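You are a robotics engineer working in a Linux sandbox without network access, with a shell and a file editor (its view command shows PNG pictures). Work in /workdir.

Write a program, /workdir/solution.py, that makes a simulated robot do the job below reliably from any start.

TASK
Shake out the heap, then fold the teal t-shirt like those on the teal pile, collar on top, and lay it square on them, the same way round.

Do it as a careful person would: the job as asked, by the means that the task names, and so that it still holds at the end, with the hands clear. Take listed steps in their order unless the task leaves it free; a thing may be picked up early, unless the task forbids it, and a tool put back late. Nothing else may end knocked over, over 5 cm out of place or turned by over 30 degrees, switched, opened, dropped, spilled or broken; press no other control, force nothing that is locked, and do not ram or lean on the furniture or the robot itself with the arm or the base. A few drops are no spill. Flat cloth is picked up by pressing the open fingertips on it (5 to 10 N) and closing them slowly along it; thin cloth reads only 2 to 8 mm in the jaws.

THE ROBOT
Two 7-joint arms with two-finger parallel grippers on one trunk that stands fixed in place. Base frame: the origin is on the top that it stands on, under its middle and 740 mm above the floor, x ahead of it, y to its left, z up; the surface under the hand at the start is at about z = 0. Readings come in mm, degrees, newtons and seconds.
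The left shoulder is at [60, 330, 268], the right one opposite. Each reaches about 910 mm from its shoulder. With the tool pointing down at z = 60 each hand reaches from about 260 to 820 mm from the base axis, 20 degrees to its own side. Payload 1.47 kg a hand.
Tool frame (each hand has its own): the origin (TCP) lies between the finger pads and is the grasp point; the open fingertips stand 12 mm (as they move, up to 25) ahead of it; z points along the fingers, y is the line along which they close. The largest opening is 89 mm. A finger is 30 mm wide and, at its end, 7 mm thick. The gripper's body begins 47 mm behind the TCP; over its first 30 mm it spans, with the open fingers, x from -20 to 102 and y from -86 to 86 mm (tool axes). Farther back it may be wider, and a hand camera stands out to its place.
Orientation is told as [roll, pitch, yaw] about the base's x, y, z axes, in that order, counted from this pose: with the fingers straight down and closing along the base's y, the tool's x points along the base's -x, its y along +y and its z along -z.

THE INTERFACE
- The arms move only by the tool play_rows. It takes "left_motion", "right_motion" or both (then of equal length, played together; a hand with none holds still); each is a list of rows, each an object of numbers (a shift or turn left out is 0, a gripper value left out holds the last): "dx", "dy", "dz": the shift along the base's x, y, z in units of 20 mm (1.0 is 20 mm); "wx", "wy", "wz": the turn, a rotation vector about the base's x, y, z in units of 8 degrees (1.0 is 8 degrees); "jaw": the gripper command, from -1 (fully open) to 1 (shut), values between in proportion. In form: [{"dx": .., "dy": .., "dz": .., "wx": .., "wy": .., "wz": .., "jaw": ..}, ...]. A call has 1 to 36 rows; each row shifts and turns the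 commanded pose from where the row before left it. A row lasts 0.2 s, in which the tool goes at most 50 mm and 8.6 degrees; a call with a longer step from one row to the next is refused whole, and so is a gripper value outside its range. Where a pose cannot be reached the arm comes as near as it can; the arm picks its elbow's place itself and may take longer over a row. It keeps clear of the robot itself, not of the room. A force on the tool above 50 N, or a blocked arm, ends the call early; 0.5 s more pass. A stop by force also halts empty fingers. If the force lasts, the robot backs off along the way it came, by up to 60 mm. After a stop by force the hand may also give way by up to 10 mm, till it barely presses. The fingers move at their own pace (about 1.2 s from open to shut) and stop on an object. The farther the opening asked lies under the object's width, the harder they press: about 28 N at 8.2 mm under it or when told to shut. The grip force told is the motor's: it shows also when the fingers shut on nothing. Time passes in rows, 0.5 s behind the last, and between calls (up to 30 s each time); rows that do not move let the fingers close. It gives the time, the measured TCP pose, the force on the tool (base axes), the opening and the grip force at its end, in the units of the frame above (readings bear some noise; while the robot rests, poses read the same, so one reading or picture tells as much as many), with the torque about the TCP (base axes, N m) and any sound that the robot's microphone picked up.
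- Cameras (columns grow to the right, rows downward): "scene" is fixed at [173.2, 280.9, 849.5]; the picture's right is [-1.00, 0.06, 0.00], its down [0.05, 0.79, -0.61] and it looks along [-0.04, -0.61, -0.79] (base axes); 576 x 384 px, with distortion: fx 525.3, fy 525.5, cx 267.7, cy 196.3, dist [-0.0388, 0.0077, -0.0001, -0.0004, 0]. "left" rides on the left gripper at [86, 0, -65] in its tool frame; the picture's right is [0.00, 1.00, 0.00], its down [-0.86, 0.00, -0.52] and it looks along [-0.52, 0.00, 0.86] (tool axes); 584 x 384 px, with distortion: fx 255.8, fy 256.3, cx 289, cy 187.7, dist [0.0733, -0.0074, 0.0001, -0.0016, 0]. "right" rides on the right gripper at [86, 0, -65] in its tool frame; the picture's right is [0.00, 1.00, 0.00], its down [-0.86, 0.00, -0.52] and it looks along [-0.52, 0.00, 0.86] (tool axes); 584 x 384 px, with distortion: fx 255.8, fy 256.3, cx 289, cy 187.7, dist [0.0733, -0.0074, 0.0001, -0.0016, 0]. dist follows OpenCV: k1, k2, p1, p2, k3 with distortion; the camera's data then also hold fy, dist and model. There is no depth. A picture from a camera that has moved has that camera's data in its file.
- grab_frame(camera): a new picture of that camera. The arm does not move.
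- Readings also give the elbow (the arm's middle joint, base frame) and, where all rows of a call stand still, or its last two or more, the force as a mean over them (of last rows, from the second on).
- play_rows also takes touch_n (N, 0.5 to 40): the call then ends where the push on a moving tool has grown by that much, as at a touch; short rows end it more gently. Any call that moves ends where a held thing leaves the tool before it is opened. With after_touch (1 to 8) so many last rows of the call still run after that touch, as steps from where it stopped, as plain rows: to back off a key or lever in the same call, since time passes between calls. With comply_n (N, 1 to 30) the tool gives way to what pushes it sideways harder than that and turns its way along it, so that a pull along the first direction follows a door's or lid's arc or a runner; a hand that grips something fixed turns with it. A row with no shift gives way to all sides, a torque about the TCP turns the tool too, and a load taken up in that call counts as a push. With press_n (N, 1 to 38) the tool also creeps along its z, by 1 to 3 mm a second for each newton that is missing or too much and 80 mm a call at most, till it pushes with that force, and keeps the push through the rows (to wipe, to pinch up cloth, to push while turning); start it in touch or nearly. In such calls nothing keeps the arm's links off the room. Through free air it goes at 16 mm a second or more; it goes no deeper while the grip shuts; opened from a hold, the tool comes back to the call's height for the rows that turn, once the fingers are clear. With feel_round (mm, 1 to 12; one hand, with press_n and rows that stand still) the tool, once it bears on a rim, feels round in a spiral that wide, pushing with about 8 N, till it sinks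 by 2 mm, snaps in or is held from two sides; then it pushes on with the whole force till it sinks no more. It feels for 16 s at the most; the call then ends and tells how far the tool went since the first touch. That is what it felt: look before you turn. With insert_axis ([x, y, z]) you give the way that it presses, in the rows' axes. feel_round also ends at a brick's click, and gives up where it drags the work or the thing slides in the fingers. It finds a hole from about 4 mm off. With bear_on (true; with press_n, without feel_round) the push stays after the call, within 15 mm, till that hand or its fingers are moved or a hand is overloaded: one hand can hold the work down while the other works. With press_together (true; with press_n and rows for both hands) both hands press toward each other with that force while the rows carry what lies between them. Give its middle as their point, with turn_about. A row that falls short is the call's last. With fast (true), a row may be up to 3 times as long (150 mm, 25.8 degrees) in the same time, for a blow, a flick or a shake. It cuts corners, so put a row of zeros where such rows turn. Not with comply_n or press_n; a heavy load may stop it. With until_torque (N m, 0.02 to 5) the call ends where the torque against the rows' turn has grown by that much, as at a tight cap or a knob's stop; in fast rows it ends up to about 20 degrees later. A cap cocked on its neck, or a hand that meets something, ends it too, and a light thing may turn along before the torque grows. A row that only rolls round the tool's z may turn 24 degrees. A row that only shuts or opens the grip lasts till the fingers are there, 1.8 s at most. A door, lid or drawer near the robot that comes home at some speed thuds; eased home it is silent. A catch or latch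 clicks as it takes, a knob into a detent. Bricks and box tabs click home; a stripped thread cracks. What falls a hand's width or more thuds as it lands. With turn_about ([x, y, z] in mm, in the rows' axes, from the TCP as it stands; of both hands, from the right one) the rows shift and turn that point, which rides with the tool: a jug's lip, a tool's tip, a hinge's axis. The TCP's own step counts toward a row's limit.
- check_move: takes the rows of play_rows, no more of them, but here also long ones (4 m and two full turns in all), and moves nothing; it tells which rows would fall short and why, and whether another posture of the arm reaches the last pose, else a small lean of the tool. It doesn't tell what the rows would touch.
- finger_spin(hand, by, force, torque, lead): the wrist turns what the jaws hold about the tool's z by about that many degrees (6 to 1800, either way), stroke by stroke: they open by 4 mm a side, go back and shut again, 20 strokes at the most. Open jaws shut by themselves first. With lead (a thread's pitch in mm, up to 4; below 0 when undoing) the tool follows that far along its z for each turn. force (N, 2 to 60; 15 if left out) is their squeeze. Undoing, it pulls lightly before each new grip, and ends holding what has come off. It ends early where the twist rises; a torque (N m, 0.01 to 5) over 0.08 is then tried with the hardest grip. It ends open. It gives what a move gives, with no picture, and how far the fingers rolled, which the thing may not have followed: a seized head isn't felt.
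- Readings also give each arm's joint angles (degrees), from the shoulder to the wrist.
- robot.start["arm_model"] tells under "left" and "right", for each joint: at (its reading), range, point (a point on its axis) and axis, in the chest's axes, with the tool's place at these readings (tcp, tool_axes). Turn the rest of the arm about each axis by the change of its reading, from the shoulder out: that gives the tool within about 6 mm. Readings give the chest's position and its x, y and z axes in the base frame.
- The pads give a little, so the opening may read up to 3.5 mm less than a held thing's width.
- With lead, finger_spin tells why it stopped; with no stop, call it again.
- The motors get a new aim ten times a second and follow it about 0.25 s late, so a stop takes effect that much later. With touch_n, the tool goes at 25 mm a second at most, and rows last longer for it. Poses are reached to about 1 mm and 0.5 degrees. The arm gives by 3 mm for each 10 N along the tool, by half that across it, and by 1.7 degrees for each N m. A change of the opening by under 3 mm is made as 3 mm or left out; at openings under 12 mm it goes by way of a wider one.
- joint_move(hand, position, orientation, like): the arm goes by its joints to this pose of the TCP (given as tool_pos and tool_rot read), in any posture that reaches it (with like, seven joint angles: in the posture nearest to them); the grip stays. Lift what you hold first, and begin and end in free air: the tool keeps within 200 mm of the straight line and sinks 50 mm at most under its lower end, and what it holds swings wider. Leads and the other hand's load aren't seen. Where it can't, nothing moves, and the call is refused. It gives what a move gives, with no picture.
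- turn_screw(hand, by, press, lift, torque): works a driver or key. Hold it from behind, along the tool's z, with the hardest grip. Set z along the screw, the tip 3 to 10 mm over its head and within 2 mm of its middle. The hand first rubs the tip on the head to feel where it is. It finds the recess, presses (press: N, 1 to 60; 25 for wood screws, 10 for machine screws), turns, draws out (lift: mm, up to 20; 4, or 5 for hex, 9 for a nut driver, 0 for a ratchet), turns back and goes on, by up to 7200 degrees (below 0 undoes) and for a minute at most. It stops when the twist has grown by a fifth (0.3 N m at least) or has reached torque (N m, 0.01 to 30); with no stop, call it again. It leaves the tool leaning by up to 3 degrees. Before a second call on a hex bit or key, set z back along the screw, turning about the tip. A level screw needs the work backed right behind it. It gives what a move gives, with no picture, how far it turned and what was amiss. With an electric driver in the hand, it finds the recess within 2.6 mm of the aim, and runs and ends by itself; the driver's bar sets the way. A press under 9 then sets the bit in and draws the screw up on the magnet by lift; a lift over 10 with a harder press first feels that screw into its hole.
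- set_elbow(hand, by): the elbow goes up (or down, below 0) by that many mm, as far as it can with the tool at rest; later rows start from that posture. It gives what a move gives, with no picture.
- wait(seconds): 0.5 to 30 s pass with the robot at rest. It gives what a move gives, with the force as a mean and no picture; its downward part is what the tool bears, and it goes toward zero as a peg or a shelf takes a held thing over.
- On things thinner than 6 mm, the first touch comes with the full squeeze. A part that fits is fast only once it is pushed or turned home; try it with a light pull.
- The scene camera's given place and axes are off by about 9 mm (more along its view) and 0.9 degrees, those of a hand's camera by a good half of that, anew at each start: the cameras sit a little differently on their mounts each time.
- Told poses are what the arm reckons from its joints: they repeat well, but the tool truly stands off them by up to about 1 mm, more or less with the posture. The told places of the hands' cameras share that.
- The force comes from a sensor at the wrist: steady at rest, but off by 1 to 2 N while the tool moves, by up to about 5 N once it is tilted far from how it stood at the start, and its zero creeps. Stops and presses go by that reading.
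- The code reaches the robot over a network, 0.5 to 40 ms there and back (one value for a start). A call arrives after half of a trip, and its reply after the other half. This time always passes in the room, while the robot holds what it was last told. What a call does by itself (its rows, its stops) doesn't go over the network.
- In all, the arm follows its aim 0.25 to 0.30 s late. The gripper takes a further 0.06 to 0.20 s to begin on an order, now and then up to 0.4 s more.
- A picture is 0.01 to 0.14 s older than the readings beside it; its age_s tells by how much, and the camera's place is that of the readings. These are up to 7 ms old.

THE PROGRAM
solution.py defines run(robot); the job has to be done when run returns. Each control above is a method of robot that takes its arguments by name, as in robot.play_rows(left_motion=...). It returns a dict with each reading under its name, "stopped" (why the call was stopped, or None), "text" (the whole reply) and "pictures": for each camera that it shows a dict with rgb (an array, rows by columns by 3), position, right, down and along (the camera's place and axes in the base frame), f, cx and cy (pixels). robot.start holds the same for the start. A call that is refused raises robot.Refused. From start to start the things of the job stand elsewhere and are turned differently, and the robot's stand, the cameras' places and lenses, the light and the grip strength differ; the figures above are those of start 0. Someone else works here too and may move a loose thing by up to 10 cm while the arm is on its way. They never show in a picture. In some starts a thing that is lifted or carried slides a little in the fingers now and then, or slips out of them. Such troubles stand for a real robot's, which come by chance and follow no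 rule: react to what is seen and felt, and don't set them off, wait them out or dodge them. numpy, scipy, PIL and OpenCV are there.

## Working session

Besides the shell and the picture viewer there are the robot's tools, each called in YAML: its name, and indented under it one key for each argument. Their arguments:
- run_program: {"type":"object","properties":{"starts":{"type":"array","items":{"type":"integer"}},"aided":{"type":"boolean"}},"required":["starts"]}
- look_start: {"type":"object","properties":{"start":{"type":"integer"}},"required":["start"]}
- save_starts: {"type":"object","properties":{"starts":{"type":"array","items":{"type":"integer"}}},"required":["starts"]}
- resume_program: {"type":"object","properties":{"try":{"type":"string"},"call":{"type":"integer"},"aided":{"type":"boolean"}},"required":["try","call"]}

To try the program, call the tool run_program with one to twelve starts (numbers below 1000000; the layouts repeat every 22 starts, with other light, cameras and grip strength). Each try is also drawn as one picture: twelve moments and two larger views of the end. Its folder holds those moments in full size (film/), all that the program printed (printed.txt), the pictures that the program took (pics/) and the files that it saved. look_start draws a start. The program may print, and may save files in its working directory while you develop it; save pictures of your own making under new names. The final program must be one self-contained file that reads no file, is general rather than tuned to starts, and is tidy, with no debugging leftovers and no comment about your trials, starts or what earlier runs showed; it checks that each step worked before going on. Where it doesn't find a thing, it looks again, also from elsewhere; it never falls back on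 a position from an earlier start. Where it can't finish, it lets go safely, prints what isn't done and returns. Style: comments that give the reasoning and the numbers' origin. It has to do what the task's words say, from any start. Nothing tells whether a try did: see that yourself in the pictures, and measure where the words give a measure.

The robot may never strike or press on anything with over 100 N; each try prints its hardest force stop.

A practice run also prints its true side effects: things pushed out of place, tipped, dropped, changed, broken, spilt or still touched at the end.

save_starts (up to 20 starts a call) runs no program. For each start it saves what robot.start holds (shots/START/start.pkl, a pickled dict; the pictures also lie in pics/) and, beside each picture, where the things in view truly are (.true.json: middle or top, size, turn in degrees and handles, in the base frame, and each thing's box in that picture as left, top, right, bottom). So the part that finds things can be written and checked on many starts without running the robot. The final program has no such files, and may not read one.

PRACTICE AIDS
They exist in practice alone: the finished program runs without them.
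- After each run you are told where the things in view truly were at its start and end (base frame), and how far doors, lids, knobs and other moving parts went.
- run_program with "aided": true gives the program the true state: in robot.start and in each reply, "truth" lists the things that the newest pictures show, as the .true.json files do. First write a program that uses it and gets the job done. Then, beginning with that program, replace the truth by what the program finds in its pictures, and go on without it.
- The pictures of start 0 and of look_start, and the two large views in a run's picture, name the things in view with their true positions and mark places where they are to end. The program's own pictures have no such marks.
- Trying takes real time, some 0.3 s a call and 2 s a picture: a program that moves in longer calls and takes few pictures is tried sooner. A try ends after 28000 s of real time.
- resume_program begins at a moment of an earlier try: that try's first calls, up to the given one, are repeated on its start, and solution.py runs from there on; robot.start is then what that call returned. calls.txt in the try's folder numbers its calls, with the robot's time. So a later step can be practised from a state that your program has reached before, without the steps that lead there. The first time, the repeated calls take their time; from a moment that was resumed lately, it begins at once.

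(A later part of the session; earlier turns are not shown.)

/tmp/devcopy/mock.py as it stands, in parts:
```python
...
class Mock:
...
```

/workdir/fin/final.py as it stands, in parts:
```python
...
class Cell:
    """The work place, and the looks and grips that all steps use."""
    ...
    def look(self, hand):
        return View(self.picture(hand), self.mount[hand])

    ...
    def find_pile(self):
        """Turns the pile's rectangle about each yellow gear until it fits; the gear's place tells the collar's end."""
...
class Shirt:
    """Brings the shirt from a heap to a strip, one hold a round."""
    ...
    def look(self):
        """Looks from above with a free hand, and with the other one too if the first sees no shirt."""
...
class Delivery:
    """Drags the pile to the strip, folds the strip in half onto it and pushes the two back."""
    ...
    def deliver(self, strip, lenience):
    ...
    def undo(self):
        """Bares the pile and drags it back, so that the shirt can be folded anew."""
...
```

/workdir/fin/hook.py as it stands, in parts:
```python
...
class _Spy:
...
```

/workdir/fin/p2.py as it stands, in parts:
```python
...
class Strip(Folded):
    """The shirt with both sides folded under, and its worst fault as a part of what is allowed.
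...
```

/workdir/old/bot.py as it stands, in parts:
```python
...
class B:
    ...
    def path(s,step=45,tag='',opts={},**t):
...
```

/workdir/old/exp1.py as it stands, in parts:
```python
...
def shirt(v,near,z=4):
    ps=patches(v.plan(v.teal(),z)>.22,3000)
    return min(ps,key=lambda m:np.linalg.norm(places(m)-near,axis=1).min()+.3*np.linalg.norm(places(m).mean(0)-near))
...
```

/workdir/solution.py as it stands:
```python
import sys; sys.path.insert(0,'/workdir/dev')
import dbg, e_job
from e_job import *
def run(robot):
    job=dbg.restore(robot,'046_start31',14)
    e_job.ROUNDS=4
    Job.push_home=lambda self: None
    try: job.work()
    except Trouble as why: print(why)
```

```bash
cd /workdir; grep -c Traceback /tmp/mock*.txt; for s in 31 27; do echo == $s; grep "^# \|^look" /tmp/m_start$s/log.txt | cut -c1-170 | head -90; done; echo; grep "^# \|^look" runs/046_start27/log.txt | cut -c1-150 | head -100
```

```text
/tmp/mock27.txt:0
/tmp/mock31.txt:0
/tmp/mock41.txt:0
/tmp/mock62.txt:0
== 31
look 1 c3 [[137, -123, 3], [222, -106, 20], [226, -228, 1], [156, -50, 1]] neck [303.0, -175.0, 3.0] 0.17
look 2 c5 [[137, -123, 3], [222, -106, 20], [226, -228, 1], [156, -50, 1]] neck [303.0, -175.0, 3.0] 0.17
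look 3 c7 [[137, -123, 3], [222, -106, 20], [226, -228, 1], [156, -50, 1]] neck [303.0, -175.0, 3.0] 0.17
look 4 c9 [[137, -123, 3], [222, -106, 20], [226, -228, 1], [156, -50, 1]] neck [303.0, -175.0, 3.0] 0.17
look 5 c12 [[137, -123, 3], [222, -106, 20], [226, -228, 1], [156, -50, 1]] neck [303.0, -175.0, 3.0] 0.17
look 6 c14 [[137, -123, 3], [222, -106, 20], [226, -228, 1], [156, -50, 1]] neck [303.0, -175.0, 3.0] 0.17
look 7 c16 [[137, -123, 3], [222, -106, 20], [226, -228, 1], [156, -50, 1]] neck [303.0, -175.0, 3.0] 0.17
look 8 c18 [[137, -123, 3], [222, -106, 20], [226, -228, 1], [156, -50, 1]] neck [303.0, -175.0, 3.0] 0.17
# far 532.289 {'left': array([-0.2,  0.2,  0.4, -0.8, -2.3, -6.5]), 'right': array([-0.1, -0.2, -0.1,  2.8,  3.3, -5.5])}
look 9 c21 [[137, -123, 3], [222, -106, 20], [226, -228, 1], [156, -50, 1]] neck [303.0, -175.0, 3.0] 0.17
# pile <[ 265. -506.] -9.1 [222. 197.]>
look 10 c26 [[137, -123, 3], [222, -106, 20], [226, -228, 1], [156, -50, 1]] neck [303.0, -175.0, 3.0] 0.17
# towel [447.7 -13.6] None
look 11 c34 [[137, -123, 3], [222, -106, 20], [226, -228, 1], [156, -50, 1]] neck [303.0, -175.0, 3.0] 0.17
# towel [379.8 450.4] [447.7 -13.6]
look 12 c38 [[137, -123, 3], [222, -106, 20], [226, -228, 1], [156, -50, 1]] neck [303.0, -175.0, 3.0] 0.17
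# lie area 27 print 1568.0
# pinch {'right': <[ 230. -219.   34.] -76 [  3. -12.]>}
# trail
look 13 c51 [[376, -37, 2], [381, -166, 10], [299, -295, 124], [336, 71, 2]] neck [288.0, -152.0, 30.0] 0.25
# lie area 44 print 0.0
# pinch {'left': <[326.  57.  31.] 105 [-0.  0.]>}
# lay 373.151 None face_up True flips 0 guesses 1
look 14 c65 [[518, 120, 2], [481, -205, 5], [158, -206, 2], [171, 217, 18]] neck [247.0, 0.0, 2.0] 0.64
# lie area 112 print 0.0
# fit [277.3  53.1 201.2  -5.4 -13.5] 0.862 [[-229, 181], [261, 117]]
# spot [150. 448.] (array([ 468.3, -191.2]), True)
# spot [-150.  448.] (array([499.3, 106.1]), True)
# pinch {'right': <[ 462. -191.   31.] -186 [-0.  0.]>, 'left': <[493. 107.  31.] 14 [0. 0.]>}
# lay 303.813 None face_up False flips 0 guesses 1
# hold hem
look 15 c83 [[96, 160, 12], [90, -169, 21], [384, -252, 2], [432, 167, 26]] neck [462.0, -12.0, 2.0] 0.82
# lie area 144 print 6328.0
# pinch {'left': <[ 460. -115.   31.] 0 [0. 0.]>}
# hold side
# lay 377.545 (183.61236378670048, 135.02160307255429) face_up False flips 0 guesses 1
# hold shoulder
look 16 c98 [[344, -165, 2], [120, -175, 43], [242, 113, 15], [469, 160, 6]] neck [199.0, 234.0, 4.0] 0.68
# lie area 119 print 0.0
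# fit [173.9 103.4 104.3  62.7   3.4] 0.87 [[111, 27], [68, 468]]
# spot [-103.   39.] (array([300., 210.]), True)
# spot [-99. 448.] (array([ 296.6, -158.1]), True)
# spot [-125.   52.] (array([326., 202.]), True)
# spot [-150.  448.] (array([ 340., -160.]), True)
# pinch {'left': <[326. 202.  31.] 99 [-0.  0.]>, 'right': <[ 340. -160.   31.] -95 [-0. -0.]>}
# hold side
# lay 367.934 (183.61236378670048, 135.02160307255429) face_up True flips 1 guesses 1
look 17 c113 [[141, -196, 17], [367, -234, 16], [469, 110, 9], [245, 130, 12]] neck [211.0, 221.0, 2.0] 0.73
# lie area 128 print 3212.0
# fit [178.9  98.4 104.3  20.4  -0.9] 0.962 [[90, 16], [80, 468]]
# spot [-103.   39.] (array([326., 182.]), True)
# spot [-99. 448.] (array([ 290.1, -216.5]), True)
# pinch {'left': <[314. 187.  31.] 87 [0. 0.]>, 'right': <[ 290. -216.   31.] -93 [-0. -0.]>}
# hold fold
look 18 c127 [[276, -110, 18], [414, -116, 7], [341, 245, 11], [387, 198, 1]] neck [372.0, 330.0, 2.0] 0.5
# lie area 84 print 5988.0
# block <[377. 103.] 89.0 [457. 187.]> fill 0.984 out 11 gear [93.8  0.8] body 0.024 curl 1.56 fault 1.56
# pinch {'left': <[327. 328.  31.] 108 [-0.  0.]>}
# trail
look 19 c140 [[276, -110, 18], [414, -116, 7], [341, 245, 11], [387, 198, 1]] neck [372.0, 330.0, 2.0] 0.5
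# trouble the shirt isn't seen
look 20 c151 [[274, -109, 16], [414, -115, 7], [341, 245, 11], [387, 198, 1]] neck [372.0, 330.0, 2.0] 0.49
# lie area 93 print 7136.0
# pinch {'right': <[ 462. -361.   31.] -39 [ 0. -0.]>}
# trail
look 21 c164 [[260, -156, 35], [425, -157, 58], [329, -242, 63], [387, -267, 46]] neck [368.0, -159.0, 54.0] 0.27
# lie area 57 print 7248.0
# pinch {'left': <[ 472. -161.   31.] 37 [0. 0.]>}
# lay 270.459 None face_up True flips 0 guesses 1
look 22 c178 [[260, -156, 35], [425, -157, 58], [329, -242, 63], [387, -267, 46]] neck [368.0, -159.0, 54.0] 0.27
# trouble the shirt isn't seen
look 23 c187 [[289, -210, 36], [419, -312, 58], [292, -319, 63], [322, -375, 46]] neck [373.0, -278.0, 53.0] 0.28
# lie area 38 print 2304.0
# pinch {'right': <[ 455. -337.   31.] -170 [-0. -0.]>}
# trail
look 24 c200 [[322, -147, 33], [387, -298, 58], [272, -243, 63], [271, -306, 46]] neck [363.0, -247.0, 52.0] 0.28
# lie area 52 print 6096.0
# pinch {'right': <[ 135. -240.   36.] -11 [-31.   6.]>}
# trail
look 25 c220 [[392, -273, 34], [357, -433, 58], [296, -322, 63], [258, -372, 46]] neck [368.0, -378.0, 52.0] 0.27
# lie area 37 print 4416.0
# trouble no corner of the shirt is in reach
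look 26 c232 [[386, -282, 34], [357, -444, 58], [292, -336, 63], [256, -388, 46]] neck [366.0, -389.0, 52.0] 0.27
# lie area 34 print 3312.0
# pinch {'right': <[ 181. -255.   36.] -84 [  3. -32.]>}
# trail
look 27 c245 [[367, -400, 34], [318, -557, 58], [267, -441, 63], [224, -488, 46]] neck [333.0, -503.0, 52.0] 0.27
# lie area 10 print 0.0
# pinch {'right': <[  97. -535.   34.] -150 [10.  6.]>}
# trail
== 27
look 1 c3 [[167, 45, 1], [215, -6, 1], [182, -123, 1], [153, -39, 1]] neck [171.0, -31.0, 77.0] 0.17
look 2 c5 [[167, 45, 1], [215, -6, 1], [182, -123, 1], [153, -39, 1]] neck [171.0, -31.0, 77.0] 0.17
look 3 c7 [[167, 45, 1], [215, -6, 1], [182, -123, 1], [153, -39, 1]] neck [171.0, -31.0, 77.0] 0.17
look 4 c9 [[167, 45, 1], [215, -6, 1], [182, -123, 1], [153, -39, 1]] neck [171.0, -31.0, 77.0] 0.17
look 5 c12 [[167, 45, 1], [215, -6, 1], [182, -123, 1], [153, -39, 1]] neck [171.0, -31.0, 77.0] 0.17
look 6 c14 [[167, 45, 1], [215, -6, 1], [182, -123, 1], [153, -39, 1]] neck [171.0, -31.0, 77.0] 0.17
look 7 c16 [[167, 45, 1], [215, -6, 1], [182, -123, 1], [153, -39, 1]] neck [171.0, -31.0, 77.0] 0.17
look 8 c18 [[167, 45, 1], [215, -6, 1], [182, -123, 1], [153, -39, 1]] neck [171.0, -31.0, 77.0] 0.17
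# far 544.235 {'left': array([-0.1,  0.1, -0.4,  3.2,  1.5, 16.1]), 'right': array([ 0. , -0.1, -0.6, -5.7, -1. ,  5.1])}
look 9 c21 [[167, 45, 1], [215, -6, 1], [182, -123, 1], [153, -39, 1]] neck [171.0, -31.0, 77.0] 0.17
# pile <[ 281. -426.] 24.2 [222. 197.]>
look 10 c26 [[167, 45, 1], [215, -6, 1], [182, -123, 1], [153, -39, 1]] neck [171.0, -31.0, 77.0] 0.17
# towel [453.8  86.5] None
look 11 c34 [[167, 45, 1], [215, -6, 1], [182, -123, 1], [153, -39, 1]] neck [171.0, -31.0, 77.0] 0.17
# towel [386.  449.2] [453.8  86.5]
look 12 c38 [[167, 45, 1], [215, -6, 1], [182, -123, 1], [153, -39, 1]] neck [171.0, -31.0, 77.0] 0.17
# lie area 27 print 0.0
# pinch {'left': <[ 224. -120.   31.] 146 [-0.  0.]>}
# trail
look 13 c51 [[274, -1, 2], [284, 147, 2], [290, 317, 106], [357, -60, 1]] neck [326.0, 197.0, 2.0] 0.3
# lie area 50 print 0.0
# pinch {'right': <[350. -48.  31.] -68 [ 0. -0.]>}
# lay 367.388 None face_up True flips 0 guesses 1
look 14 c65 [[500, -126, 9], [480, 219, 9], [182, 258, 2], [172, -215, 23]] neck [295.0, 30.0, 6.0] 0.67
# lie area 117 print 0.0
# fit [271.5  75.2 169.3  33.    1.7] 0.949 [[-253, 133], [258, 123]]
# spot [150. 448.] (array([ 484.7, -104.1]), True)
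# spot [-150.  448.] (array([463.9, 201.6]), True)
# pinch {'right': <[ 485. -104.   31.] -268 [-0.  0.]>, 'left': <[464. 202.  31.] 95 [-0.  0.]>}
# lay 311.654 None face_up False flips 0 guesses 1
# hold hem
look 15 c83 [[91, -175, 25], [99, 164, 23], [405, 274, 11], [452, -165, 14]] neck [493.0, 20.0, 3.0] 0.87
# lie area 155 print 0.0
# pinch {'left': <[474. -97.  31.] 0 [0. 0.]>}
# hold side
# lay 393.072 (183.61236378670048, 135.02160307255429) face_up True flips 0 guesses 1
# hold shoulder
look 16 c98 [[133, -214, 34], [325, -173, 1], [478, 175, 9], [243, 131, 9]] neck [202.0, 252.0, 2.0] 0.72
# lie area 128 print 2960.0
# fit [176.8 109.4 114.3  56.3   3.7] 0.909 [[106, 24], [86, 468]]
# spot [-103.   39.] (array([306., 228.]), True)
# spot [-99. 448.] (array([ 298.2, -171. ]), True)
# pinch {'left': <[306. 232.  31.] 89 [0. 0.]>, 'right': <[ 298. -171.   31.] -91 [-0. -0.]>}
# hold flip
# lay 408.433 (179.43966794243232, 101.27388542804525) face_up False flips 1 guesses 1
look 17 c113 [[368, -258, 6], [216, -231, 11], [303, 151, 13], [482, 113, 3]] neck [230.0, 230.0, 2.0] 0.7
# lie area 125 print 0.0
# fit [178.4  78.5 138.1  22.3  -1.4] 0.962 [[74, 8], [62, 468]]
# spot [-103.   39.] (array([318., 192.]), True)
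# spot [-99. 448.] (array([ 298.5, -230.4]), True)
# pinch {'left': <[324. 196.  31.] 87 [0. 0.]>, 'right': <[ 299. -230.   31.] -93 [-0. -0.]>}
# hold flip
# lay 431.419 (179.43966794243232, 101.27388542804525) face_up True flips 2 guesses 1
look 18 c128 [[201, -237, 7], [387, -229, 2], [485, 147, 8], [299, 152, 8]] neck [216.0, 240.0, 2.0] 0.72
# lie area 129 print 1476.0
# fit [183.9  86.  142.4  30.5  -1.7] 0.957 [[58, 0], [116, 468]]
# spot [-103.   39.] (array([318., 210.]), True)
# spot [-99. 448.] (array([ 329.8, -209.9]), True)
# pinch {'left': <[322. 213.  31.] 91 [-0.  0.]>, 'right': <[ 330. -210.   31.] -89 [ 0. -0.]>}
# hold fold
look 19 c142 [[339, -132, 2], [417, -130, 11], [320, 244, 16], [399, 196, 1]] neck [376.0, 339.0, 2.0] 0.51
# lie area 88 print 5952.0
# block <[382. 100.] 89.0 [472. 190.]> fill 0.990 out 7 gear [87.5  3.5] body 0.028 curl 0.51 fault 0.98
look 20 c147 [[339, -132, 2], [417, -130, 11], [320, 244, 16], [399, 196, 1]] neck [376.0, 339.0, 2.0] 0.51
# pile <[ 282. -422.] 22.9 [222. 197.]>
look 21 c154 [[339, -132, 2], [417, -130, 11], [320, 244, 16], [399, 196, 1]] neck [376.0, 339.0, 2.0] 0.51
# pile <[ 383. -265.] 90.5 [222. 197.]>
look 22 c161 [[328, -168, 53], [411, -157, 45], [314, -245, 61], [398, -278, 47]] neck [370.0, -152.0, 48.0] 0.27
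# pile <[ 377. -280.] 93.0 [222. 197.]>
look 23 c168 [[328, -168, 53], [411, -157, 45], [314, -245, 61], [398, -278, 47]] neck [370.0, -152.0, 48.0] 0.27
look 24 c170 [[349, -260, 53], [422, -302, 45], [291, -313, 61], [337, -390, 47]] neck [393.0, -273.0, 48.0] 0.27
# pile <[ 321. -377.] 55.1 [222. 197.]>
look 25 c177 [[335, -311, 53], [391, -373, 45], [264, -343, 61], [283, -430, 47]] neck [372.0, -337.0, 48.0] 0.27
# pile <[ 272. -412.] 36.6 [222. 197.]>
# trouble the pile doesn't come to lie in line with the shirt
look 26 c187 [[335, -311, 53], [391, -373, 45], [264, -343, 61], [283, -430, 47]] neck [372.0, -337.0, 48.0] 0.27
# pile <[ 272. -412.] 36.6 [222. 197.]>
look 27 c194 [[335, -311, 53], [391, -373, 45], [264, -343, 61], [283, -430, 47]] neck [372.0, -337.0, 48.0] 0.27
look 28 c196 [[335, -311, 53], [391, -373, 45], [264, -343, 61], [283, -430, 47]] neck [372.0, -337.0, 48.0] 0.27
look 29 c198 [[335, -311, 53], [391, -373, 45], [264, -343, 61], [283, -430, 47]] neck [372.0, -337.0, 48.0] 0.27
# trouble the pile isn't seen
look 30 c208 [[335, -311, 53], [391, -373, 45], [264, -343, 61], [283, -430, 47]] neck [372.0, -337.0, 48.0] 0.27
look 31 c210 [[335, -311, 53], [391, -373, 45], [264, -343, 61], [283, -430, 47]] neck [372.0, -337.0, 48.0] 0.27
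look 32 c212 [[335, -311, 53], [391, -373, 45], [264, -343, 61], [283, -430, 47]] neck [372.0, -337.0, 48.0] 0.27
# trouble the pile isn't seen
look 33 c222 [[335, -311, 53], [391, -373, 45], [264, -343, 61], [283, -430, 47]] neck [372.0, -337.0, 48.0] 0.27
look 34 c224 [[335, -311, 53], [391, -373, 45], [264, -343, 61], [283, -430, 47]] neck [372.0, -337.0, 48.0] 0.27
look 35 c226 [[335, -311, 53], [391, -373, 45], [264, -343, 61], [283, -430, 47]] neck [372.0, -337.0, 48.0] 0.27
# trouble the pile isn't seen
look 36 c236 [[335, -311, 53], [391, -373, 45], [264, -343, 61], [283, -430, 47]] neck [372.0, -337.0, 48.0] 0.27

look 1 c3 [[167, 45, 1], [215, -6, 1], [182, -123, 1], [153, -39, 1]] neck [171.0, -31.0, 77.0] 0.17
look 2 c5 [[167, 45, 1], [215, -6, 1], [182, -123, 1], [153, -39, 1]] neck [171.0, -31.0, 77.0] 0.17
look 3 c7 [[167, 45, 1], [215, -6, 1], [182, -123, 1], [153, -39, 1]] neck [171.0, -31.0, 77.0] 0.17
look 4 c9 [[167, 45, 1], [215, -6, 1], [182, -123, 1], [153, -39, 1]] neck [171.0, -31.0, 77.0] 0.17
look 5 c12 [[167, 45, 1], [215, -6, 1], [182, -123, 1], [153, -39, 1]] neck [171.0, -31.0, 77.0] 0.17
look 6 c14 [[167, 45, 1], [215, -6, 1], [182, -123, 1], [153, -39, 1]] neck [171.0, -31.0, 77.0] 0.17
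look 7 c16 [[167, 45, 1], [215, -6, 1], [182, -123, 1], [153, -39, 1]] neck [171.0, -31.0, 77.0] 0.17
look 8 c18 [[167, 45, 1], [215, -6, 1], [182, -123, 1], [153, -39, 1]] neck [171.0, -31.0, 77.0] 0.17
# survey [-0.   0.1 -0.   3.6  3.  17.6] [-0.2 -0.5 -0.5 -0.6 -2.1 -4.2] 537.34 1444
look 9 c21 [[167, 45, 1], [215, -6, 1], [182, -123, 1], [153, -39, 1]] neck [171.0, -31.0, 77.0] 0.17
# pile <[ 279. -423.] 22.5 [222. 197.]> 0.91
look 10 c25 [[167, 45, 1], [215, -6, 1], [182, -123, 1], [153, -39, 1]] neck [171.0, -31.0, 77.0] 0.17
# towel [452.7  85.6]
look 11 c33 [[167, 45, 1], [215, -6, 1], [182, -123, 1], [153, -39, 1]] neck [171.0, -31.0, 77.0] 0.17
# towel [385.9 448.6]
look 12 c37 [[167, 45, 1], [215, -6, 1], [182, -123, 1], [153, -39, 1]] neck [171.0, -31.0, 77.0] 0.17
# lie area 26 print 0.0
# pinch {'left': <[ 222. -119.   31.] 144 [-0.  0.]>}
# trail left
look 13 c50 [[274, -1, 2], [284, 147, 2], [290, 317, 106], [357, -60, 1]] neck [326.0, 197.0, 2.0] 0.3
# lie area 51 print 0.0
# corners [([358.0, -62.0], 1.24), ([256.0, -34.0], 0.82), ([376.0, 30.0], 0.23), ([222.0, 46.0], 0.21), ([396.0, 102.0], 0.21), ([240.0, 228.0], 0.2)
# pinch {'right': <[352. -48.  31.] -67 [ 0. -0.]>}
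# lay 426.6 350.0 177.34 0.0 False
look 14 c63 [[500, -126, 9], [480, 219, 9], [182, 258, 2], [172, -215, 23]] neck [295.0, 30.0, 6.0] 0.67
# lie area 116 print 0.0 [271.3  75.5 167.7  34.6   1.4] 0.949 [[-253, 133], [258, 123]]
# spot [150. 448.] [ 482.  -105.2] [-1.  -2.7 -1.4] 1.0
# spot [-150.  448.] [463.7 200.2] [-5.2  3.   2.1] 0.95
# pinch {'right': <[ 482. -105.   31.] -89 [ 0. -0.]>, 'left': <[464. 200.  31.] 95 [-0.  0.]>}
# hold hem
# lay 305.2 450.0 90.0 12.66 False
look 15 c80 [[91, -175, 25], [99, 164, 23], [405, 274, 11], [452, -165, 14]] neck [493.0, 20.0, 3.0] 0.87
# lie area 155 print 0.0 [ 92.1 233.2  73.7  12.9  -0.5] 0.932 [[173, 428], [-173, 463]]
# pinch {'left': <[472. -95.  31.] 0 [0. 0.]>}
# hold shoulder
# lay 398.12 392.07 135.26 0.0 True
look 16 c94 [[133, -214, 34], [325, -173, 1], [478, 175, 9], [243, 131, 9]] neck [202.0, 252.0, 2.0] 0.72
# lie area 128 print 2976.0 [176.9 108.9 113.8  58.1   3.2] 0.907 [[106, 24], [86, 468]]
# spot [-103.   39.] [306. 228.] [-17.7  -8.5   9.6] 0.97
# spot [-99. 448.] [ 296.4 -170.2] [-25.8  -1.8  -5.8] 0.75
# pinch {'left': <[308. 231.  31.] 88 [0. 0.]>, 'right': <[ 296. -170.   31.] -92 [-0. -0.]>}
# hold flip
# lay 417.3 366.26 161.08 0.0 True
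look 17 c108 [[368, -258, 6], [216, -231, 11], [303, 151, 13], [482, 113, 3]] neck [230.0, 230.0, 2.0] 0.7
# lie area 124 print 0.0 [178.4  78.  137.1  23.3  -1.7] 0.96 [[74, 8], [62, 468]]
# spot [-103.   39.] [320. 190.] [-5.3  4.4  3.3] 0.97
# spot [-99. 448.] [ 295.5 -230. ] [ -5.  -12.7  -2. ] 1.0
# pinch {'left': <[324. 195.  31.] 86 [0. 0.]>, 'right': <[ 295. -230.   31.] -94 [-0. -0.]>}
# hold flip
# lay 426.6 366.26 161.08 0.0 True
look 18 c121 [[201, -237, 7], [387, -229, 2], [485, 147, 8], [299, 152, 8]] neck [216.0, 240.0, 2.0] 0.72
# lie area 128 print 1468.0 [183.9  85.9 141.1  31.5  -2. ] 0.957 [[58, 0], [116, 468]]
# spot [-103.   39.] [318. 210.] [-4.1  4.9  4.7] 0.95
# spot [-99. 448.] [ 326.7 -209.6] [-6.9 -8.4 -1.6] 1.0
# pinch {'left': <[322. 212.  31.] 91 [-0.  0.]>, 'right': <[ 327. -210.   31.] -89 [ 0. -0.]>}
# hold fold
look 19 c133 [[339, -132, 2], [417, -130, 11], [320, 244, 16], [399, 196, 1]] neck [376.0, 339.0, 2.0] 0.51
# block <[380. 100.] 90.0 [470. 190.]> fill 0.99 out 9 gear [87.7  0.5] [ 8 55 53 27  2  5]
# lie area 88 print 5960.0
look 20 c138 [[339, -132, 2], [417, -130, 11], [320, 244, 16], [399, 196, 1]] neck [376.0, 339.0, 2.0] 0.51
# pile <[ 280. -421.] 21.9 [222. 197.]> 0.92
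look 21 c145 [[339, -132, 2], [417, -130, 11], [320, 244, 16], [399, 196, 1]] neck [376.0, 339.0, 2.0] 0.51
# pile <[ 382. -265.] 89.5 [222. 197.]> 0.93
# hold half (20, 8) (6, 6)
# pinch {'left': <[305. 110.  33.] 180 [ 6. -0.]>, 'right': <[455. 110.  33.] -180 [-6.  0.]>}
look 22 c160 [[328, -168, 53], [411, -157, 45], [314, -245, 61], [398, -278, 47]] neck [370.0, -152.0, 48.0] 0.27
# stack <[ 376. -270.] 90.0 [239. 202.]> fill 1.00 out 10 gear [-34.9   2.6] <[ 382. -265.] 89.5 [222. 197.]> 16.63
look 23 c161 [[328, -168, 53], [411, -157, 45], [314, -245, 61], [398, -278, 47]] neck [370.0, -152.0, 48.0] 0.27
# push <[ 382. -265.] 89.5 [222. 197.]> [  0. 120.  -1.]
look 24 c169 [[349, -260, 53], [422, -302, 45], [291, -313, 61], [337, -390, 47]] neck [393.0, -273.0, 48.0] 0.27
# stack <[ 325. -370.] 52.8 [240. 203.]> fill 0.99 out 9 gear [-34.6   3.6] <[ 341. -378.] 50.3 [222. 197.]> 27.76
# push <[ 325. -370.] 52.8 [222. 197.]> [ 0. 55. -1.]
look 25 c177 [[335, -311, 53], [391, -373, 45], [264, -343, 61], [283, -430, 47]] neck [372.0, -337.0, 48.0] 0.27
# stack <[ 277. -407.] 33.7 [240. 204.]> fill 0.99 out 10 gear [-35.1   2.6] <[ 286. -408.] 34.7 [222. 197.]> 16.96
# home <[ 277. -407.] 33.7 [222. 197.]> <[ 280. -421.] 21.9 [222. 197.]>
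look 26 c179 [[335, -311, 53], [391, -373, 45], [264, -343, 61], [283, -430, 47]] neck [372.0, -337.0, 48.0] 0.27
# stack <[ 278. -408.] 35.2 [240. 203.]> fill 0.99 out 10 gear [-34.9   3.4] <[ 277. -407.] 33.7 [222. 197.]> 20.45
look 27 c183 [[335, -311, 53], [391, -373, 45], [264, -343, 61], [283, -430, 47]] neck [372.0, -337.0, 48.0] 0.27
# towel [385.8 448. ] [452.7  85.6]
look 28 c190 [[335, -311, 53], [391, -373, 45], [264, -343, 61], [283, -430, 47]] neck [372.0, -337.0, 48.0] 0.27
# towel [435.7  92.4] [452.7  85.6]
```

```bash
cd /workdir; for s in 62 41; do echo == $s; grep "^# \(hold\|stack\|push\|home\|trouble\|block\|pile\)" /tmp/m_start$s/log.txt | cut -c1-170 | head -36; done
```

```text
== 62
# pile <[ 236. -542.] -33.0 [222. 197.]>
# hold hem
# hold side
# hold shoulder
# hold side
# hold flip
# hold fold
# block <[373. 104.] 90.0 [458. 204.]> fill 0.985 out 15 gear [ 85.2 -20. ] body 0.025 curl 0.47 fault 0.89
# pile <[ 236. -542.] -32.7 [222. 197.]>
# pile <[ 370. -250.] 85.2 [222. 197.]>
# pile <[ 360. -272.] 176.8 [222. 197.]>
# pile <[ 369. -261.] 85.9 [222. 197.]>
# pile <[ 232. -545.] -30.5 [222. 197.]>
# trouble the pile doesn't come to lie in line with the shirt
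# pile <[ 232. -526.] -29.2 [222. 197.]>
# trouble the pile isn't seen
# pile <[ 231. -526.] -28.9 [222. 197.]>
# trouble the pile isn't seen
# pile <[ 231. -546.] -30.5 [222. 197.]>
# pile <[ 367. -258.] 86.2 [222. 197.]>
# pile <[ 357. -266.] 89.2 [222. 197.]>
# pile <[ 295. -365.] 47.7 [222. 197.]>
# trouble the pile isn't back in its place
# pile <[ 326. -326.] 55.8 [222. 197.]>
# pile <[ 249. -249.] 32.1 [222. 197.]>
# pile <[ 254. -301.] 4.7 [222. 197.]>
# pile <[ 254. -405.] -0.4 [222. 197.]>
# trouble the pile isn't back in its place
# pile <[ 240. -470.] -18.3 [222. 197.]>
# pile <[ 220. -504.] -32.2 [222. 197.]>
# trouble the shirt isn't seen
# trouble the shirt isn't seen
# trouble the shirt isn't seen
# trouble the shirt isn't seen
# trouble the shirt isn't seen
# trouble the shirt isn't seen
== 41
# pile <[  71. -552.] 3.4 [222. 197.]>
# hold side
# hold shoulder
# hold side
# hold shoulder
# hold fold
# block <[275. 103.] 90.0 [468. 188.]> fill 0.995 out 11 gear [84.8  5.7] body 0.017 curl 0.41 fault 1.16
# hold side
# hold strip
# trouble the shirt isn't seen
# trouble the shirt isn't seen
# trouble the shirt isn't seen
# trouble the shirt isn't seen
# trouble the shirt isn't seen
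# trouble the shirt isn't seen
# trouble the shirt isn't seen
# trouble the shirt isn't seen
# trouble the shirt isn't seen
# trouble the shirt didn't come to lie folded on the pile
```

```bash
cd /workdir; cat > dev/t_mock4.py <<'EOF'
import sys,os,glob,pickle,numpy as np
d='/tmp/m4'; os.makedirs(d,exist_ok=True); os.chdir(d); sys.path.insert(0,'/workdir/dev'); sys.path.insert(0,'/workdir/fin')
import mock,hooked as H
r='/workdir/runs/046_start27/v%03d.pkl'
R=mock.Mock(5,[r%n for n in (9,19,20,21,22,24,25,26,26,26,20,20,20)])
cell=H.Cell(H._Spy(R)); cell.far=538; cell.mount={'left':np.array([0,.1,0,3.6,3,17.6]),'right':np.array([-.2,-.5,-.5,-.6,-2.1,-4.2])}
cell.find_pile(); shirt=H.Shirt(cell); dl=H.Delivery(cell); shirt.sides_folded=True
s=shirt.look(); dl.deliver(H.Strip(s),1)
dl.undo(); print('ok',dl.away,dl.covered)
EOF
python dev/t_mock4.py; grep "^# " /tmp/m4/log.txt | cut -c1-170
```

```text
ok False False
# pile <[ 279. -423.] 22.6 [222. 197.]>
# lie area 88 print 5944.0
# block <[380. 100.] 90.0 [470. 190.]> fill 0.993 out 9 gear [87.5  0.7] body 0.028 curl 0.49 fault 1.02
# pile <[ 280. -421.] 21.9 [222. 197.]>
# pile <[ 382. -265.] 89.5 [222. 197.]>
# hold half
# pinch {'left': <[305. 109.  33.] 180 [ 6. -0.]>, 'right': <[455. 109.  33.] -180 [-6.  0.]>}
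# stack <[ 376. -270.] 92.5 [240. 203.]> fill 0.99 out 9 gear [-34.4   4.4] over 17 creases 0.023 square True
# push <[ 382. -265.] 89.5 [222. 197.]> [  0. 120.  -1.]
# stack <[ 325. -370.] 52.2 [240. 204.]> fill 0.99 out 10 gear [-34.5   3.2] over 28 creases 0.023 square True
# push <[ 325. -370.] 52.2 [222. 197.]> [ 0. 55. -1.]
# stack <[ 277. -408.] 36.7 [240. 203.]> fill 0.99 out 9 gear [-34.7   5.2] over 18 creases 0.023 square True
# home <[ 277. -408.] 36.7 [222. 197.]> <[ 279. -423.] 22.6 [222. 197.]>
# stack <[ 277. -408.] 36.2 [240. 203.]> fill 0.99 out 10 gear [-34.7   4.4] over 18 creases 0.023 square True
# hold uncover
# pinch {'right': <[ 325. -372.  122.] -53 [0. 0.]>}
# pile <[ 280. -400.] 38.5 [222. 197.]>
# pile <[ 280. -400.] 38.5 [222. 197.]>
```

```bash
cd /workdir; cp fin/hooked.py solution.py; mkdir -p old/fin_050; cp fin/* old/fin_050/ 2>/dev/null
```

```text
(no output)
```

run_program:
  starts: [88,90,91,92,94,97,99,101,102,103,104,105]
  aided: true

```text
start 88: the program ran to its end; ended at 370 s after 184 calls; force stops 0; side effects: none; picture: runs/050_start88/film.png
truly, at the start (base frame, mm): teal t-shirt middle [170.0, -102.0, 35.0], its own corners (two of the hem, then the upper outer ends) [[195.0, -163.0, 1.0], [147.0, -112.0, 1.0], [180.0, 5.0, 1.0], [209.0, -78.0, 1.0]], the middle of its top edge [191.0, -87.0, 77.0], 17% lying open; towel middle [387.0, 22.0, 27.0], its own corners [[327.0, 22.0, 1.0], [389.0, -48.0, 19.0], [324.0, 0.0, 50.0], [393.0, 145.0, 1.0]], 22% lying open; winder leaflet middle [585.0, -193.0, 133.0], turned -90.0 degrees; box leaflet middle [585.0, 257.0, 133.0], turned -90.0 degrees; folded teal t-shirt middle [84.0, -526.0, 31.0], turned -84.0 degrees; folded teal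 t-shirt middle [96.0, -517.0, 10.0], turned -86.0 degrees
truly, at the end (base frame, mm): teal t-shirt middle [67.0, -521.0, 53.0], its own corners (two of the hem, then the upper outer ends) [[170.0, -453.0, 60.0], [194.0, -545.0, 54.0], [88.0, -467.0, 58.0], [82.0, -564.0, 54.0]], the middle of its top edge [182.0, -492.0, 56.0], 27% lying open; box leaflet middle [585.0, 257.0, 133.0], turned -90.0 degrees; winder leaflet middle [585.0, -193.0, 133.0], turned -90.0 degrees; towel middle [389.0, 38.0, 18.0], its own corners [[353.0, 134.0, 2.0], [351.0, -25.0, 12.0], [358.0, -5.0, 27.0], [435.0, 151.0, 1.0]], 26% lying open; folded teal t-shirt middle [79.0, -530.0, 31.0], turned -82.0 degrees; folded teal t-shirt middle [89.0, -519.0, 10.0], turned -85.0 degrees

start 90: the program ran to its end; ended at 479 s after 257 calls; force stops 0; side effects: none; picture: runs/050_start90/film.png
truly, at the start (base frame, mm): teal t-shirt middle [120.0, -152.0, 35.0], its own corners (two of the hem, then the upper outer ends) [[144.0, -213.0, 1.0], [97.0, -162.0, 1.0], [130.0, -45.0, 1.0], [159.0, -128.0, 1.0]], the middle of its top edge [141.0, -137.0, 77.0], 17% lying open; towel middle [337.0, -29.0, 27.0], its own corners [[277.0, -28.0, 1.0], [339.0, -98.0, 19.0], [274.0, -50.0, 50.0], [343.0, 95.0, 1.0]], 22% lying open; winder leaflet middle [535.0, -243.0, 133.0], turned -90.0 degrees; box leaflet middle [535.0, 207.0, 133.0], turned -90.0 degrees; folded teal t-shirt middle [89.0, -528.0, 31.0], turned -88.0 degrees; folded teal t-shirt middle [99.0, -522.0, 10.0], turned -90.0 degrees
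truly, at the end (base frame, mm): teal t-shirt middle [81.0, -519.0, 52.0], its own corners (two of the hem, then the upper outer ends) [[179.0, -430.0, 52.0], [203.0, -563.0, 46.0], [109.0, -450.0, 60.0], [104.0, -538.0, 50.0]], the middle of its top edge [204.0, -499.0, 45.0], 29% lying open; winder leaflet middle [535.0, -243.0, 133.0], turned -90.0 degrees; box leaflet middle [535.0, 207.0, 133.0], turned -90.0 degrees; towel middle [337.0, -11.0, 18.0], its own corners [[249.0, 63.0, 1.0], [285.0, -60.0, 1.0], [309.0, -48.0, 28.0], [357.0, 97.0, 1.0]], 27% lying open; folded teal t-shirt middle [94.0, -526.0, 31.0], turned -78.0 degrees; folded teal t-shirt middle [105.0, -513.0, 10.0], turned -81.0 degrees
Trying again, since a move ended early: stopped in row 1 (right hand): the arm was blocked (arm near the robot's body); the commanded pose is now the measured one.

start 91: the program ran to its end; ended at 533 s after 266 calls; force stops 0; side effects: none; picture: runs/050_start91/film.png
truly, at the start (base frame, mm): teal t-shirt middle [210.0, -227.0, 36.0], its own corners (two of the hem, then the upper outer ends) [[137.0, -223.0, 3.0], [222.0, -206.0, 20.0], [226.0, -328.0, 1.0], [156.0, -150.0, 1.0]], the middle of its top edge [303.0, -275.0, 3.0], 17% lying open; towel middle [437.0, -129.0, 27.0], its own corners [[377.0, -128.0, 1.0], [439.0, -198.0, 19.0], [374.0, -150.0, 50.0], [443.0, -5.0, 1.0]], 22% lying open; box leaflet middle [635.0, 107.0, 133.0], turned -90.0 degrees; folded teal t-shirt middle [172.0, -565.0, 31.0], turned -66.0 degrees; folded teal t-shirt middle [180.0, -557.0, 10.0], turned -68.0 degrees; winder leaflet middle [635.0, -343.0, 133.0], turned -90.0 degrees
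truly, at the end (base frame, mm): teal t-shirt middle [164.0, -548.0, 53.0], its own corners (two of the hem, then the upper outer ends) [[236.0, -433.0, 53.0], [290.0, -535.0, 47.0], [166.0, -488.0, 60.0], [147.0, -547.0, 46.0]], the middle of its top edge [257.0, -483.0, 48.0], 29% lying open; towel middle [449.0, -115.0, 16.0], its own corners [[392.0, -16.0, 1.0], [385.0, -164.0, 2.0], [418.0, -141.0, 37.0], [464.0, -4.0, 1.0]], 27% lying open; winder leaflet middle [635.0, -343.0, 133.0], turned -90.0 degrees; folded teal t-shirt middle [186.0, -550.0, 31.0], turned -57.0 degrees; folded teal t-shirt middle [184.0, -544.0, 10.0], turned -60.0 degrees; box leaflet middle [635.0, 107.0, 133.0], turned -90.0 degrees

start 92: the program ran to its end; ended at 879 s after 428 calls; force stops 0; side effects: none; picture: runs/050_start92/film.png
truly, at the start (base frame, mm): teal t-shirt middle [210.0, -227.0, 36.0], its own corners (two of the hem, then the upper outer ends) [[137.0, -223.0, 3.0], [222.0, -206.0, 20.0], [226.0, -328.0, 1.0], [156.0, -150.0, 1.0]], the middle of its top edge [303.0, -275.0, 3.0], 17% lying open; box leaflet middle [635.0, 107.0, 133.0], turned -90.0 degrees; towel middle [437.0, -128.0, 27.0], its own corners [[377.0, -128.0, 1.0], [439.0, -198.0, 19.0], [374.0, -150.0, 50.0], [443.0, -5.0, 1.0]], 22% lying open; folded teal t-shirt middle [174.0, -565.0, 31.0], turned -117.0 degrees; folded teal t-shirt middle [184.0, -560.0, 10.0], turned -119.0 degrees; winder leaflet middle [635.0, -343.0, 133.0], turned -90.0 degrees
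truly, at the end (base frame, mm): teal t-shirt middle [156.0, -569.0, 53.0], its own corners (two of the hem, then the upper outer ends) [[291.0, -520.0, 52.0], [252.0, -657.0, 48.0], [206.0, -537.0, 68.0], [155.0, -556.0, 46.0]], the middle of its top edge [264.0, -610.0, 49.0], 29% lying open; towel middle [439.0, -117.0, 17.0], its own corners [[370.0, -40.0, 1.0], [413.0, -169.0, 1.0], [400.0, -169.0, 26.0], [477.0, 0.0, 1.0]], 26% lying open; winder leaflet middle [635.0, -343.0, 133.0], turned -90.0 degrees; box leaflet middle [635.0, 107.0, 133.0], turned -90.0 degrees; folded teal t-shirt middle [166.0, -581.0, 31.0], turned -107.0 degrees; folded teal t-shirt middle [173.0, -579.0, 10.0], turned -110.0 degrees

start 94: the program ran to its end; ended at 359 s after 186 calls; force stops 0; side effects: none; picture: runs/050_start94/film.png
truly, at the start (base frame, mm): teal t-shirt middle [120.0, -152.0, 35.0], its own corners (two of the hem, then the upper outer ends) [[145.0, -213.0, 1.0], [97.0, -162.0, 1.0], [130.0, -45.0, 1.0], [159.0, -128.0, 1.0]], the middle of its top edge [141.0, -137.0, 77.0], 17% lying open; winder leaflet middle [535.0, -243.0, 133.0], turned -90.0 degrees; towel middle [337.0, -28.0, 27.0], its own corners [[277.0, -28.0, 1.0], [339.0, -98.0, 19.0], [274.0, -50.0, 50.0], [343.0, 95.0, 1.0]], 22% lying open; folded teal t-shirt middle [90.0, -571.0, 31.0], turned -80.0 degrees; box leaflet middle [535.0, 207.0, 133.0], turned -90.0 degrees; folded teal t-shirt middle [101.0, -559.0, 10.0], turned -83.0 degrees
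truly, at the end (base frame, mm): teal t-shirt middle [77.0, -568.0, 53.0], its own corners (two of the hem, then the upper outer ends) [[157.0, -513.0, 53.0], [190.0, -580.0, 46.0], [101.0, -521.0, 60.0], [114.0, -610.0, 51.0]], the middle of its top edge [203.0, -542.0, 43.0], 28% lying open; winder leaflet middle [535.0, -243.0, 133.0], turned -90.0 degrees; box leaflet middle [535.0, 207.0, 133.0], turned -90.0 degrees; towel middle [337.0, -20.0, 17.0], its own corners [[232.0, 29.0, 10.0], [306.0, -95.0, 1.0], [298.0, -57.0, 38.0], [377.0, 101.0, 1.0]], 26% lying open; folded teal t-shirt middle [89.0, -568.0, 31.0], turned -75.0 degrees

start 97: the program ran to its end; ended at 461 s after 222 calls; force stops 0; side effects: none; picture: runs/050_start97/film.png
truly, at the start (base frame, mm): teal t-shirt middle [210.0, -127.0, 36.0], its own corners (two of the hem, then the upper outer ends) [[137.0, -123.0, 3.0], [222.0, -106.0, 20.0], [226.0, -228.0, 1.0], [156.0, -50.0, 1.0]], the middle of its top edge [303.0, -175.0, 3.0], 17% lying open; folded teal t-shirt middle [266.0, -506.0, 31.0], turned -98.0 degrees; towel middle [437.0, -29.0, 27.0], its own corners [[377.0, -28.0, 1.0], [439.0, -98.0, 19.0], [374.0, -50.0, 50.0], [443.0, 95.0, 1.0]], 22% lying open; folded teal t-shirt middle [275.0, -511.0, 10.0], turned -100.0 degrees; winder leaflet middle [635.0, -243.0, 133.0], turned -90.0 degrees
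truly, at the end (base frame, mm): teal t-shirt middle [284.0, -497.0, 53.0], its own corners (two of the hem, then the upper outer ends) [[413.0, -453.0, 52.0], [387.0, -568.0, 48.0], [316.0, -467.0, 66.0], [286.0, -516.0, 57.0]], the middle of its top edge [399.0, -521.0, 49.0], 28% lying open; folded teal t-shirt middle [294.0, -503.0, 31.0], turned -101.0 degrees; folded teal t-shirt middle [300.0, -505.0, 10.0], turned -105.0 degrees; winder leaflet middle [635.0, -243.0, 133.0], turned -90.0 degrees; box leaflet middle [635.0, 207.0, 133.0], turned -90.0 degrees; towel middle [440.0, -17.0, 17.0], its own corners [[374.0, 72.0, 1.0], [431.0, -104.0, 7.0], [401.0, -47.0, 31.0], [475.0, 98.0, 1.0]], 26% lying open

start 99: the program ran to its end; ended at 434 s after 213 calls; force stops 0; side effects: none; picture: runs/050_start99/film.png
truly, at the start (base frame, mm): teal t-shirt middle [192.0, -116.0, 35.0], its own corners (two of the hem, then the upper outer ends) [[168.0, -55.0, 1.0], [215.0, -106.0, 1.0], [182.0, -223.0, 1.0], [153.0, -140.0, 1.0]], the middle of its top edge [171.0, -131.0, 77.0], 17% lying open; towel middle [437.0, -29.0, 27.0], its own corners [[377.0, -28.0, 1.0], [439.0, -98.0, 19.0], [374.0, -50.0, 50.0], [443.0, 95.0, 1.0]], 22% lying open; folded teal t-shirt middle [266.0, -508.0, 31.0], turned -107.0 degrees; box leaflet middle [635.0, 207.0, 133.0], turned -90.0 degrees; winder leaflet middle [635.0, -243.0, 133.0], turned -90.0 degrees; folded teal t-shirt middle [275.0, -508.0, 10.0], turned -110.0 degrees
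truly, at the end (base frame, mm): teal t-shirt middle [259.0, -497.0, 52.0], its own corners (two of the hem, then the upper outer ends) [[392.0, -482.0, 51.0], [369.0, -568.0, 53.0], [297.0, -446.0, 59.0], [249.0, -521.0, 47.0]], the middle of its top edge [369.0, -519.0, 49.0], 28% lying open; folded teal t-shirt middle [271.0, -500.0, 31.0], turned -102.0 degrees; folded teal t-shirt middle [276.0, -502.0, 10.0], turned -105.0 degrees; winder leaflet middle [635.0, -243.0, 133.0], turned -90.0 degrees; box leaflet middle [635.0, 207.0, 133.0], turned -90.0 degrees; towel middle [439.0, -11.0, 17.0], its own corners [[368.0, 40.0, 1.0], [395.0, -32.0, 1.0], [399.0, -47.0, 26.0], [469.0, 75.0, 1.0]], 23% lying open

start 101: the program ran to its end; ended at 576 s after 288 calls; force stops 0; side effects: none; picture: runs/050_start101/film.png
truly, at the start (base frame, mm): teal t-shirt middle [120.0, -152.0, 35.0], its own corners (two of the hem, then the upper outer ends) [[144.0, -213.0, 1.0], [97.0, -162.0, 1.0], [130.0, -45.0, 1.0], [159.0, -128.0, 1.0]], the middle of its top edge [141.0, -137.0, 77.0], 17% lying open; towel middle [337.0, -29.0, 27.0], its own corners [[277.0, -28.0, 1.0], [339.0, -98.0, 19.0], [274.0, -50.0, 50.0], [343.0, 95.0, 1.0]], 22% lying open; winder leaflet middle [535.0, -243.0, 133.0], turned -90.0 degrees; box leaflet middle [535.0, 207.0, 133.0], turned -90.0 degrees; folded teal t-shirt middle [101.0, -546.0, 31.0], turned -58.0 degrees
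truly, at the end (base frame, mm): teal t-shirt middle [94.0, -555.0, 53.0], its own corners (two of the hem, then the upper outer ends) [[144.0, -439.0, 51.0], [226.0, -537.0, 46.0], [93.0, -489.0, 70.0], [79.0, -538.0, 46.0]], the middle of its top edge [202.0, -492.0, 45.0], 29% lying open; winder leaflet middle [535.0, -243.0, 133.0], turned -90.0 degrees; box leaflet middle [535.0, 207.0, 133.0], turned -90.0 degrees; towel middle [341.0, -18.0, 17.0], its own corners [[313.0, 60.0, 1.0], [320.0, -106.0, 3.0], [300.0, -45.0, 20.0], [373.0, 100.0, 1.0]], 25% lying open; folded teal t-shirt middle [105.0, -554.0, 31.0], turned -54.0 degrees; folded teal t-shirt middle [106.0, -545.0, 10.0], turned -57.0 degrees

start 102: the program ran to its end; ended at 628 s after 300 calls; force stops 0; side effects: none; picture: runs/050_start102/film.png
truly, at the start (base frame, mm): teal t-shirt middle [210.0, -127.0, 36.0], its own corners (two of the hem, then the upper outer ends) [[137.0, -123.0, 3.0], [222.0, -106.0, 20.0], [226.0, -228.0, 1.0], [156.0, -50.0, 1.0]], the middle of its top edge [303.0, -175.0, 3.0], 17% lying open; towel middle [437.0, -28.0, 27.0], its own corners [[377.0, -28.0, 1.0], [439.0, -98.0, 19.0], [374.0, -50.0, 50.0], [443.0, 95.0, 1.0]], 22% lying open; folded teal t-shirt middle [243.0, -501.0, 31.0], turned -97.0 degrees; folded teal t-shirt middle [252.0, -504.0, 10.0], turned -100.0 degrees; winder leaflet middle [635.0, -243.0, 133.0], turned -90.0 degrees; box leaflet middle [635.0, 207.0, 133.0], turned -90.0 degrees
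truly, at the end (base frame, mm): teal t-shirt middle [230.0, -492.0, 54.0], its own corners (two of the hem, then the upper outer ends) [[375.0, -435.0, 50.0], [335.0, -569.0, 56.0], [266.0, -459.0, 54.0], [218.0, -516.0, 55.0]], the middle of its top edge [335.0, -508.0, 52.0], 29% lying open; folded teal t-shirt middle [242.0, -493.0, 31.0], turned -103.0 degrees; folded teal t-shirt middle [248.0, -495.0, 10.0], turned -106.0 degrees; winder leaflet middle [635.0, -243.0, 133.0], turned -90.0 degrees; box leaflet middle [635.0, 207.0, 133.0], turned -90.0 degrees; towel middle [449.0, -18.0, 19.0], its own corners [[351.0, 61.0, 1.0], [412.0, -102.0, 1.0], [428.0, -48.0, 37.0], [450.0, 91.0, 1.0]], 26% lying open

start 103: the program ran to its end; ended at 386 s after 190 calls; force stops 0; side effects: none; picture: runs/050_start103/film.png
truly, at the start (base frame, mm): teal t-shirt middle [220.0, -152.0, 35.0], its own corners (two of the hem, then the upper outer ends) [[244.0, -213.0, 1.0], [197.0, -162.0, 1.0], [230.0, -45.0, 1.0], [259.0, -128.0, 1.0]], the middle of its top edge [241.0, -137.0, 77.0], 17% lying open; towel middle [437.0, -29.0, 27.0], its own corners [[377.0, -28.0, 1.0], [439.0, -98.0, 19.0], [374.0, -50.0, 50.0], [443.0, 95.0, 1.0]], 22% lying open; folded teal t-shirt middle [235.0, -498.0, 31.0], turned -93.0 degrees; folded teal t-shirt middle [244.0, -498.0, 10.0], turned -96.0 degrees; box leaflet middle [635.0, 207.0, 133.0], turned -90.0 degrees; winder leaflet middle [635.0, -243.0, 133.0], turned -90.0 degrees
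truly, at the end (base frame, mm): teal t-shirt middle [221.0, -491.0, 53.0], its own corners (two of the hem, then the upper outer ends) [[333.0, -458.0, 58.0], [339.0, -549.0, 46.0], [258.0, -432.0, 56.0], [240.0, -541.0, 51.0]], the middle of its top edge [340.0, -490.0, 50.0], 27% lying open; folded teal t-shirt middle [233.0, -495.0, 31.0], turned -92.0 degrees; folded teal t-shirt middle [237.0, -495.0, 10.0], turned -95.0 degrees; winder leaflet middle [635.0, -243.0, 133.0], turned -90.0 degrees; box leaflet middle [635.0, 207.0, 133.0], turned -90.0 degrees; towel middle [441.0, -16.0, 18.0], its own corners [[352.0, 61.0, 24.0], [427.0, -47.0, 1.0], [403.0, -55.0, 35.0], [464.0, 97.0, 1.0]], 25% lying open

start 104: the program ran to its end; ended at 537 s after 285 calls; force stops 0; side effects: none; picture: runs/050_start104/film.png
truly, at the start (base frame, mm): teal t-shirt middle [102.0, -141.0, 36.0], its own corners (two of the hem, then the upper outer ends) [[177.0, -145.0, 2.0], [90.0, -162.0, 20.0], [86.0, -40.0, 1.0], [156.0, -218.0, 1.0]], the middle of its top edge [9.0, -93.0, 3.0], 17% lying open; towel middle [337.0, -29.0, 27.0], its own corners [[277.0, -28.0, 1.0], [339.0, -98.0, 19.0], [274.0, -50.0, 50.0], [343.0, 95.0, 1.0]], 22% lying open; winder leaflet middle [535.0, -243.0, 133.0], turned -90.0 degrees; box leaflet middle [535.0, 207.0, 133.0], turned -90.0 degrees; folded teal t-shirt middle [131.0, -534.0, 31.0], turned -85.0 degrees; folded teal t-shirt middle [144.0, -526.0, 10.0], turned -87.0 degrees
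truly, at the end (base frame, mm): teal t-shirt middle [107.0, -515.0, 53.0], its own corners (two of the hem, then the upper outer ends) [[213.0, -439.0, 51.0], [234.0, -548.0, 50.0], [114.0, -468.0, 57.0], [154.0, -548.0, 51.0]], the middle of its top edge [224.0, -503.0, 49.0], 28% lying open; winder leaflet middle [535.0, -243.0, 133.0], turned -90.0 degrees; box leaflet middle [535.0, 207.0, 133.0], turned -90.0 degrees; towel middle [341.0, -18.0, 16.0], its own corners [[253.0, 68.0, 6.0], [319.0, -96.0, 6.0], [304.0, -52.0, 38.0], [357.0, 99.0, 1.0]], 27% lying open; folded teal t-shirt middle [119.0, -518.0, 31.0], turned -80.0 degrees; folded teal t-shirt middle [129.0, -505.0, 10.0], turned -83.0 degrees

start 105: the program ran to its end; ended at 735 s after 350 calls; force stops 0; side effects: none; picture: runs/050_start105/film.png
truly, at the start (base frame, mm): teal t-shirt middle [210.0, -227.0, 36.0], its own corners (two of the hem, then the upper outer ends) [[137.0, -223.0, 3.0], [222.0, -206.0, 20.0], [226.0, -328.0, 1.0], [156.0, -150.0, 1.0]], the middle of its top edge [303.0, -275.0, 3.0], 17% lying open; towel middle [437.0, -129.0, 27.0], its own corners [[377.0, -128.0, 1.0], [439.0, -198.0, 19.0], [374.0, -150.0, 50.0], [443.0, -5.0, 1.0]], 22% lying open; winder leaflet middle [635.0, -343.0, 133.0], turned -90.0 degrees; folded teal t-shirt middle [179.0, -574.0, 31.0], turned -115.0 degrees; folded teal t-shirt middle [189.0, -569.0, 10.0], turned -118.0 degrees; box leaflet middle [635.0, 107.0, 133.0], turned -90.0 degrees
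truly, at the end (base frame, mm): teal t-shirt middle [179.0, -575.0, 53.0], its own corners (two of the hem, then the upper outer ends) [[324.0, -564.0, 40.0], [274.0, -666.0, 48.0], [227.0, -546.0, 59.0], [162.0, -622.0, 50.0]], the middle of its top edge [283.0, -609.0, 49.0], 28% lying open; towel middle [445.0, -113.0, 19.0], its own corners [[360.0, -54.0, 1.0], [426.0, -103.0, 1.0], [409.0, -145.0, 22.0], [485.0, -20.0, 1.0]], 23% lying open; winder leaflet middle [635.0, -343.0, 133.0], turned -90.0 degrees; folded teal t-shirt middle [176.0, -573.0, 31.0], turned -112.0 degrees; box leaflet middle [635.0, 107.0, 133.0], turned -90.0 degrees; folded teal t-shirt middle [185.0, -570.0, 10.0], turned -112.0 degrees
Trying again, since the shirt doesn't lie smooth on the pile.
```

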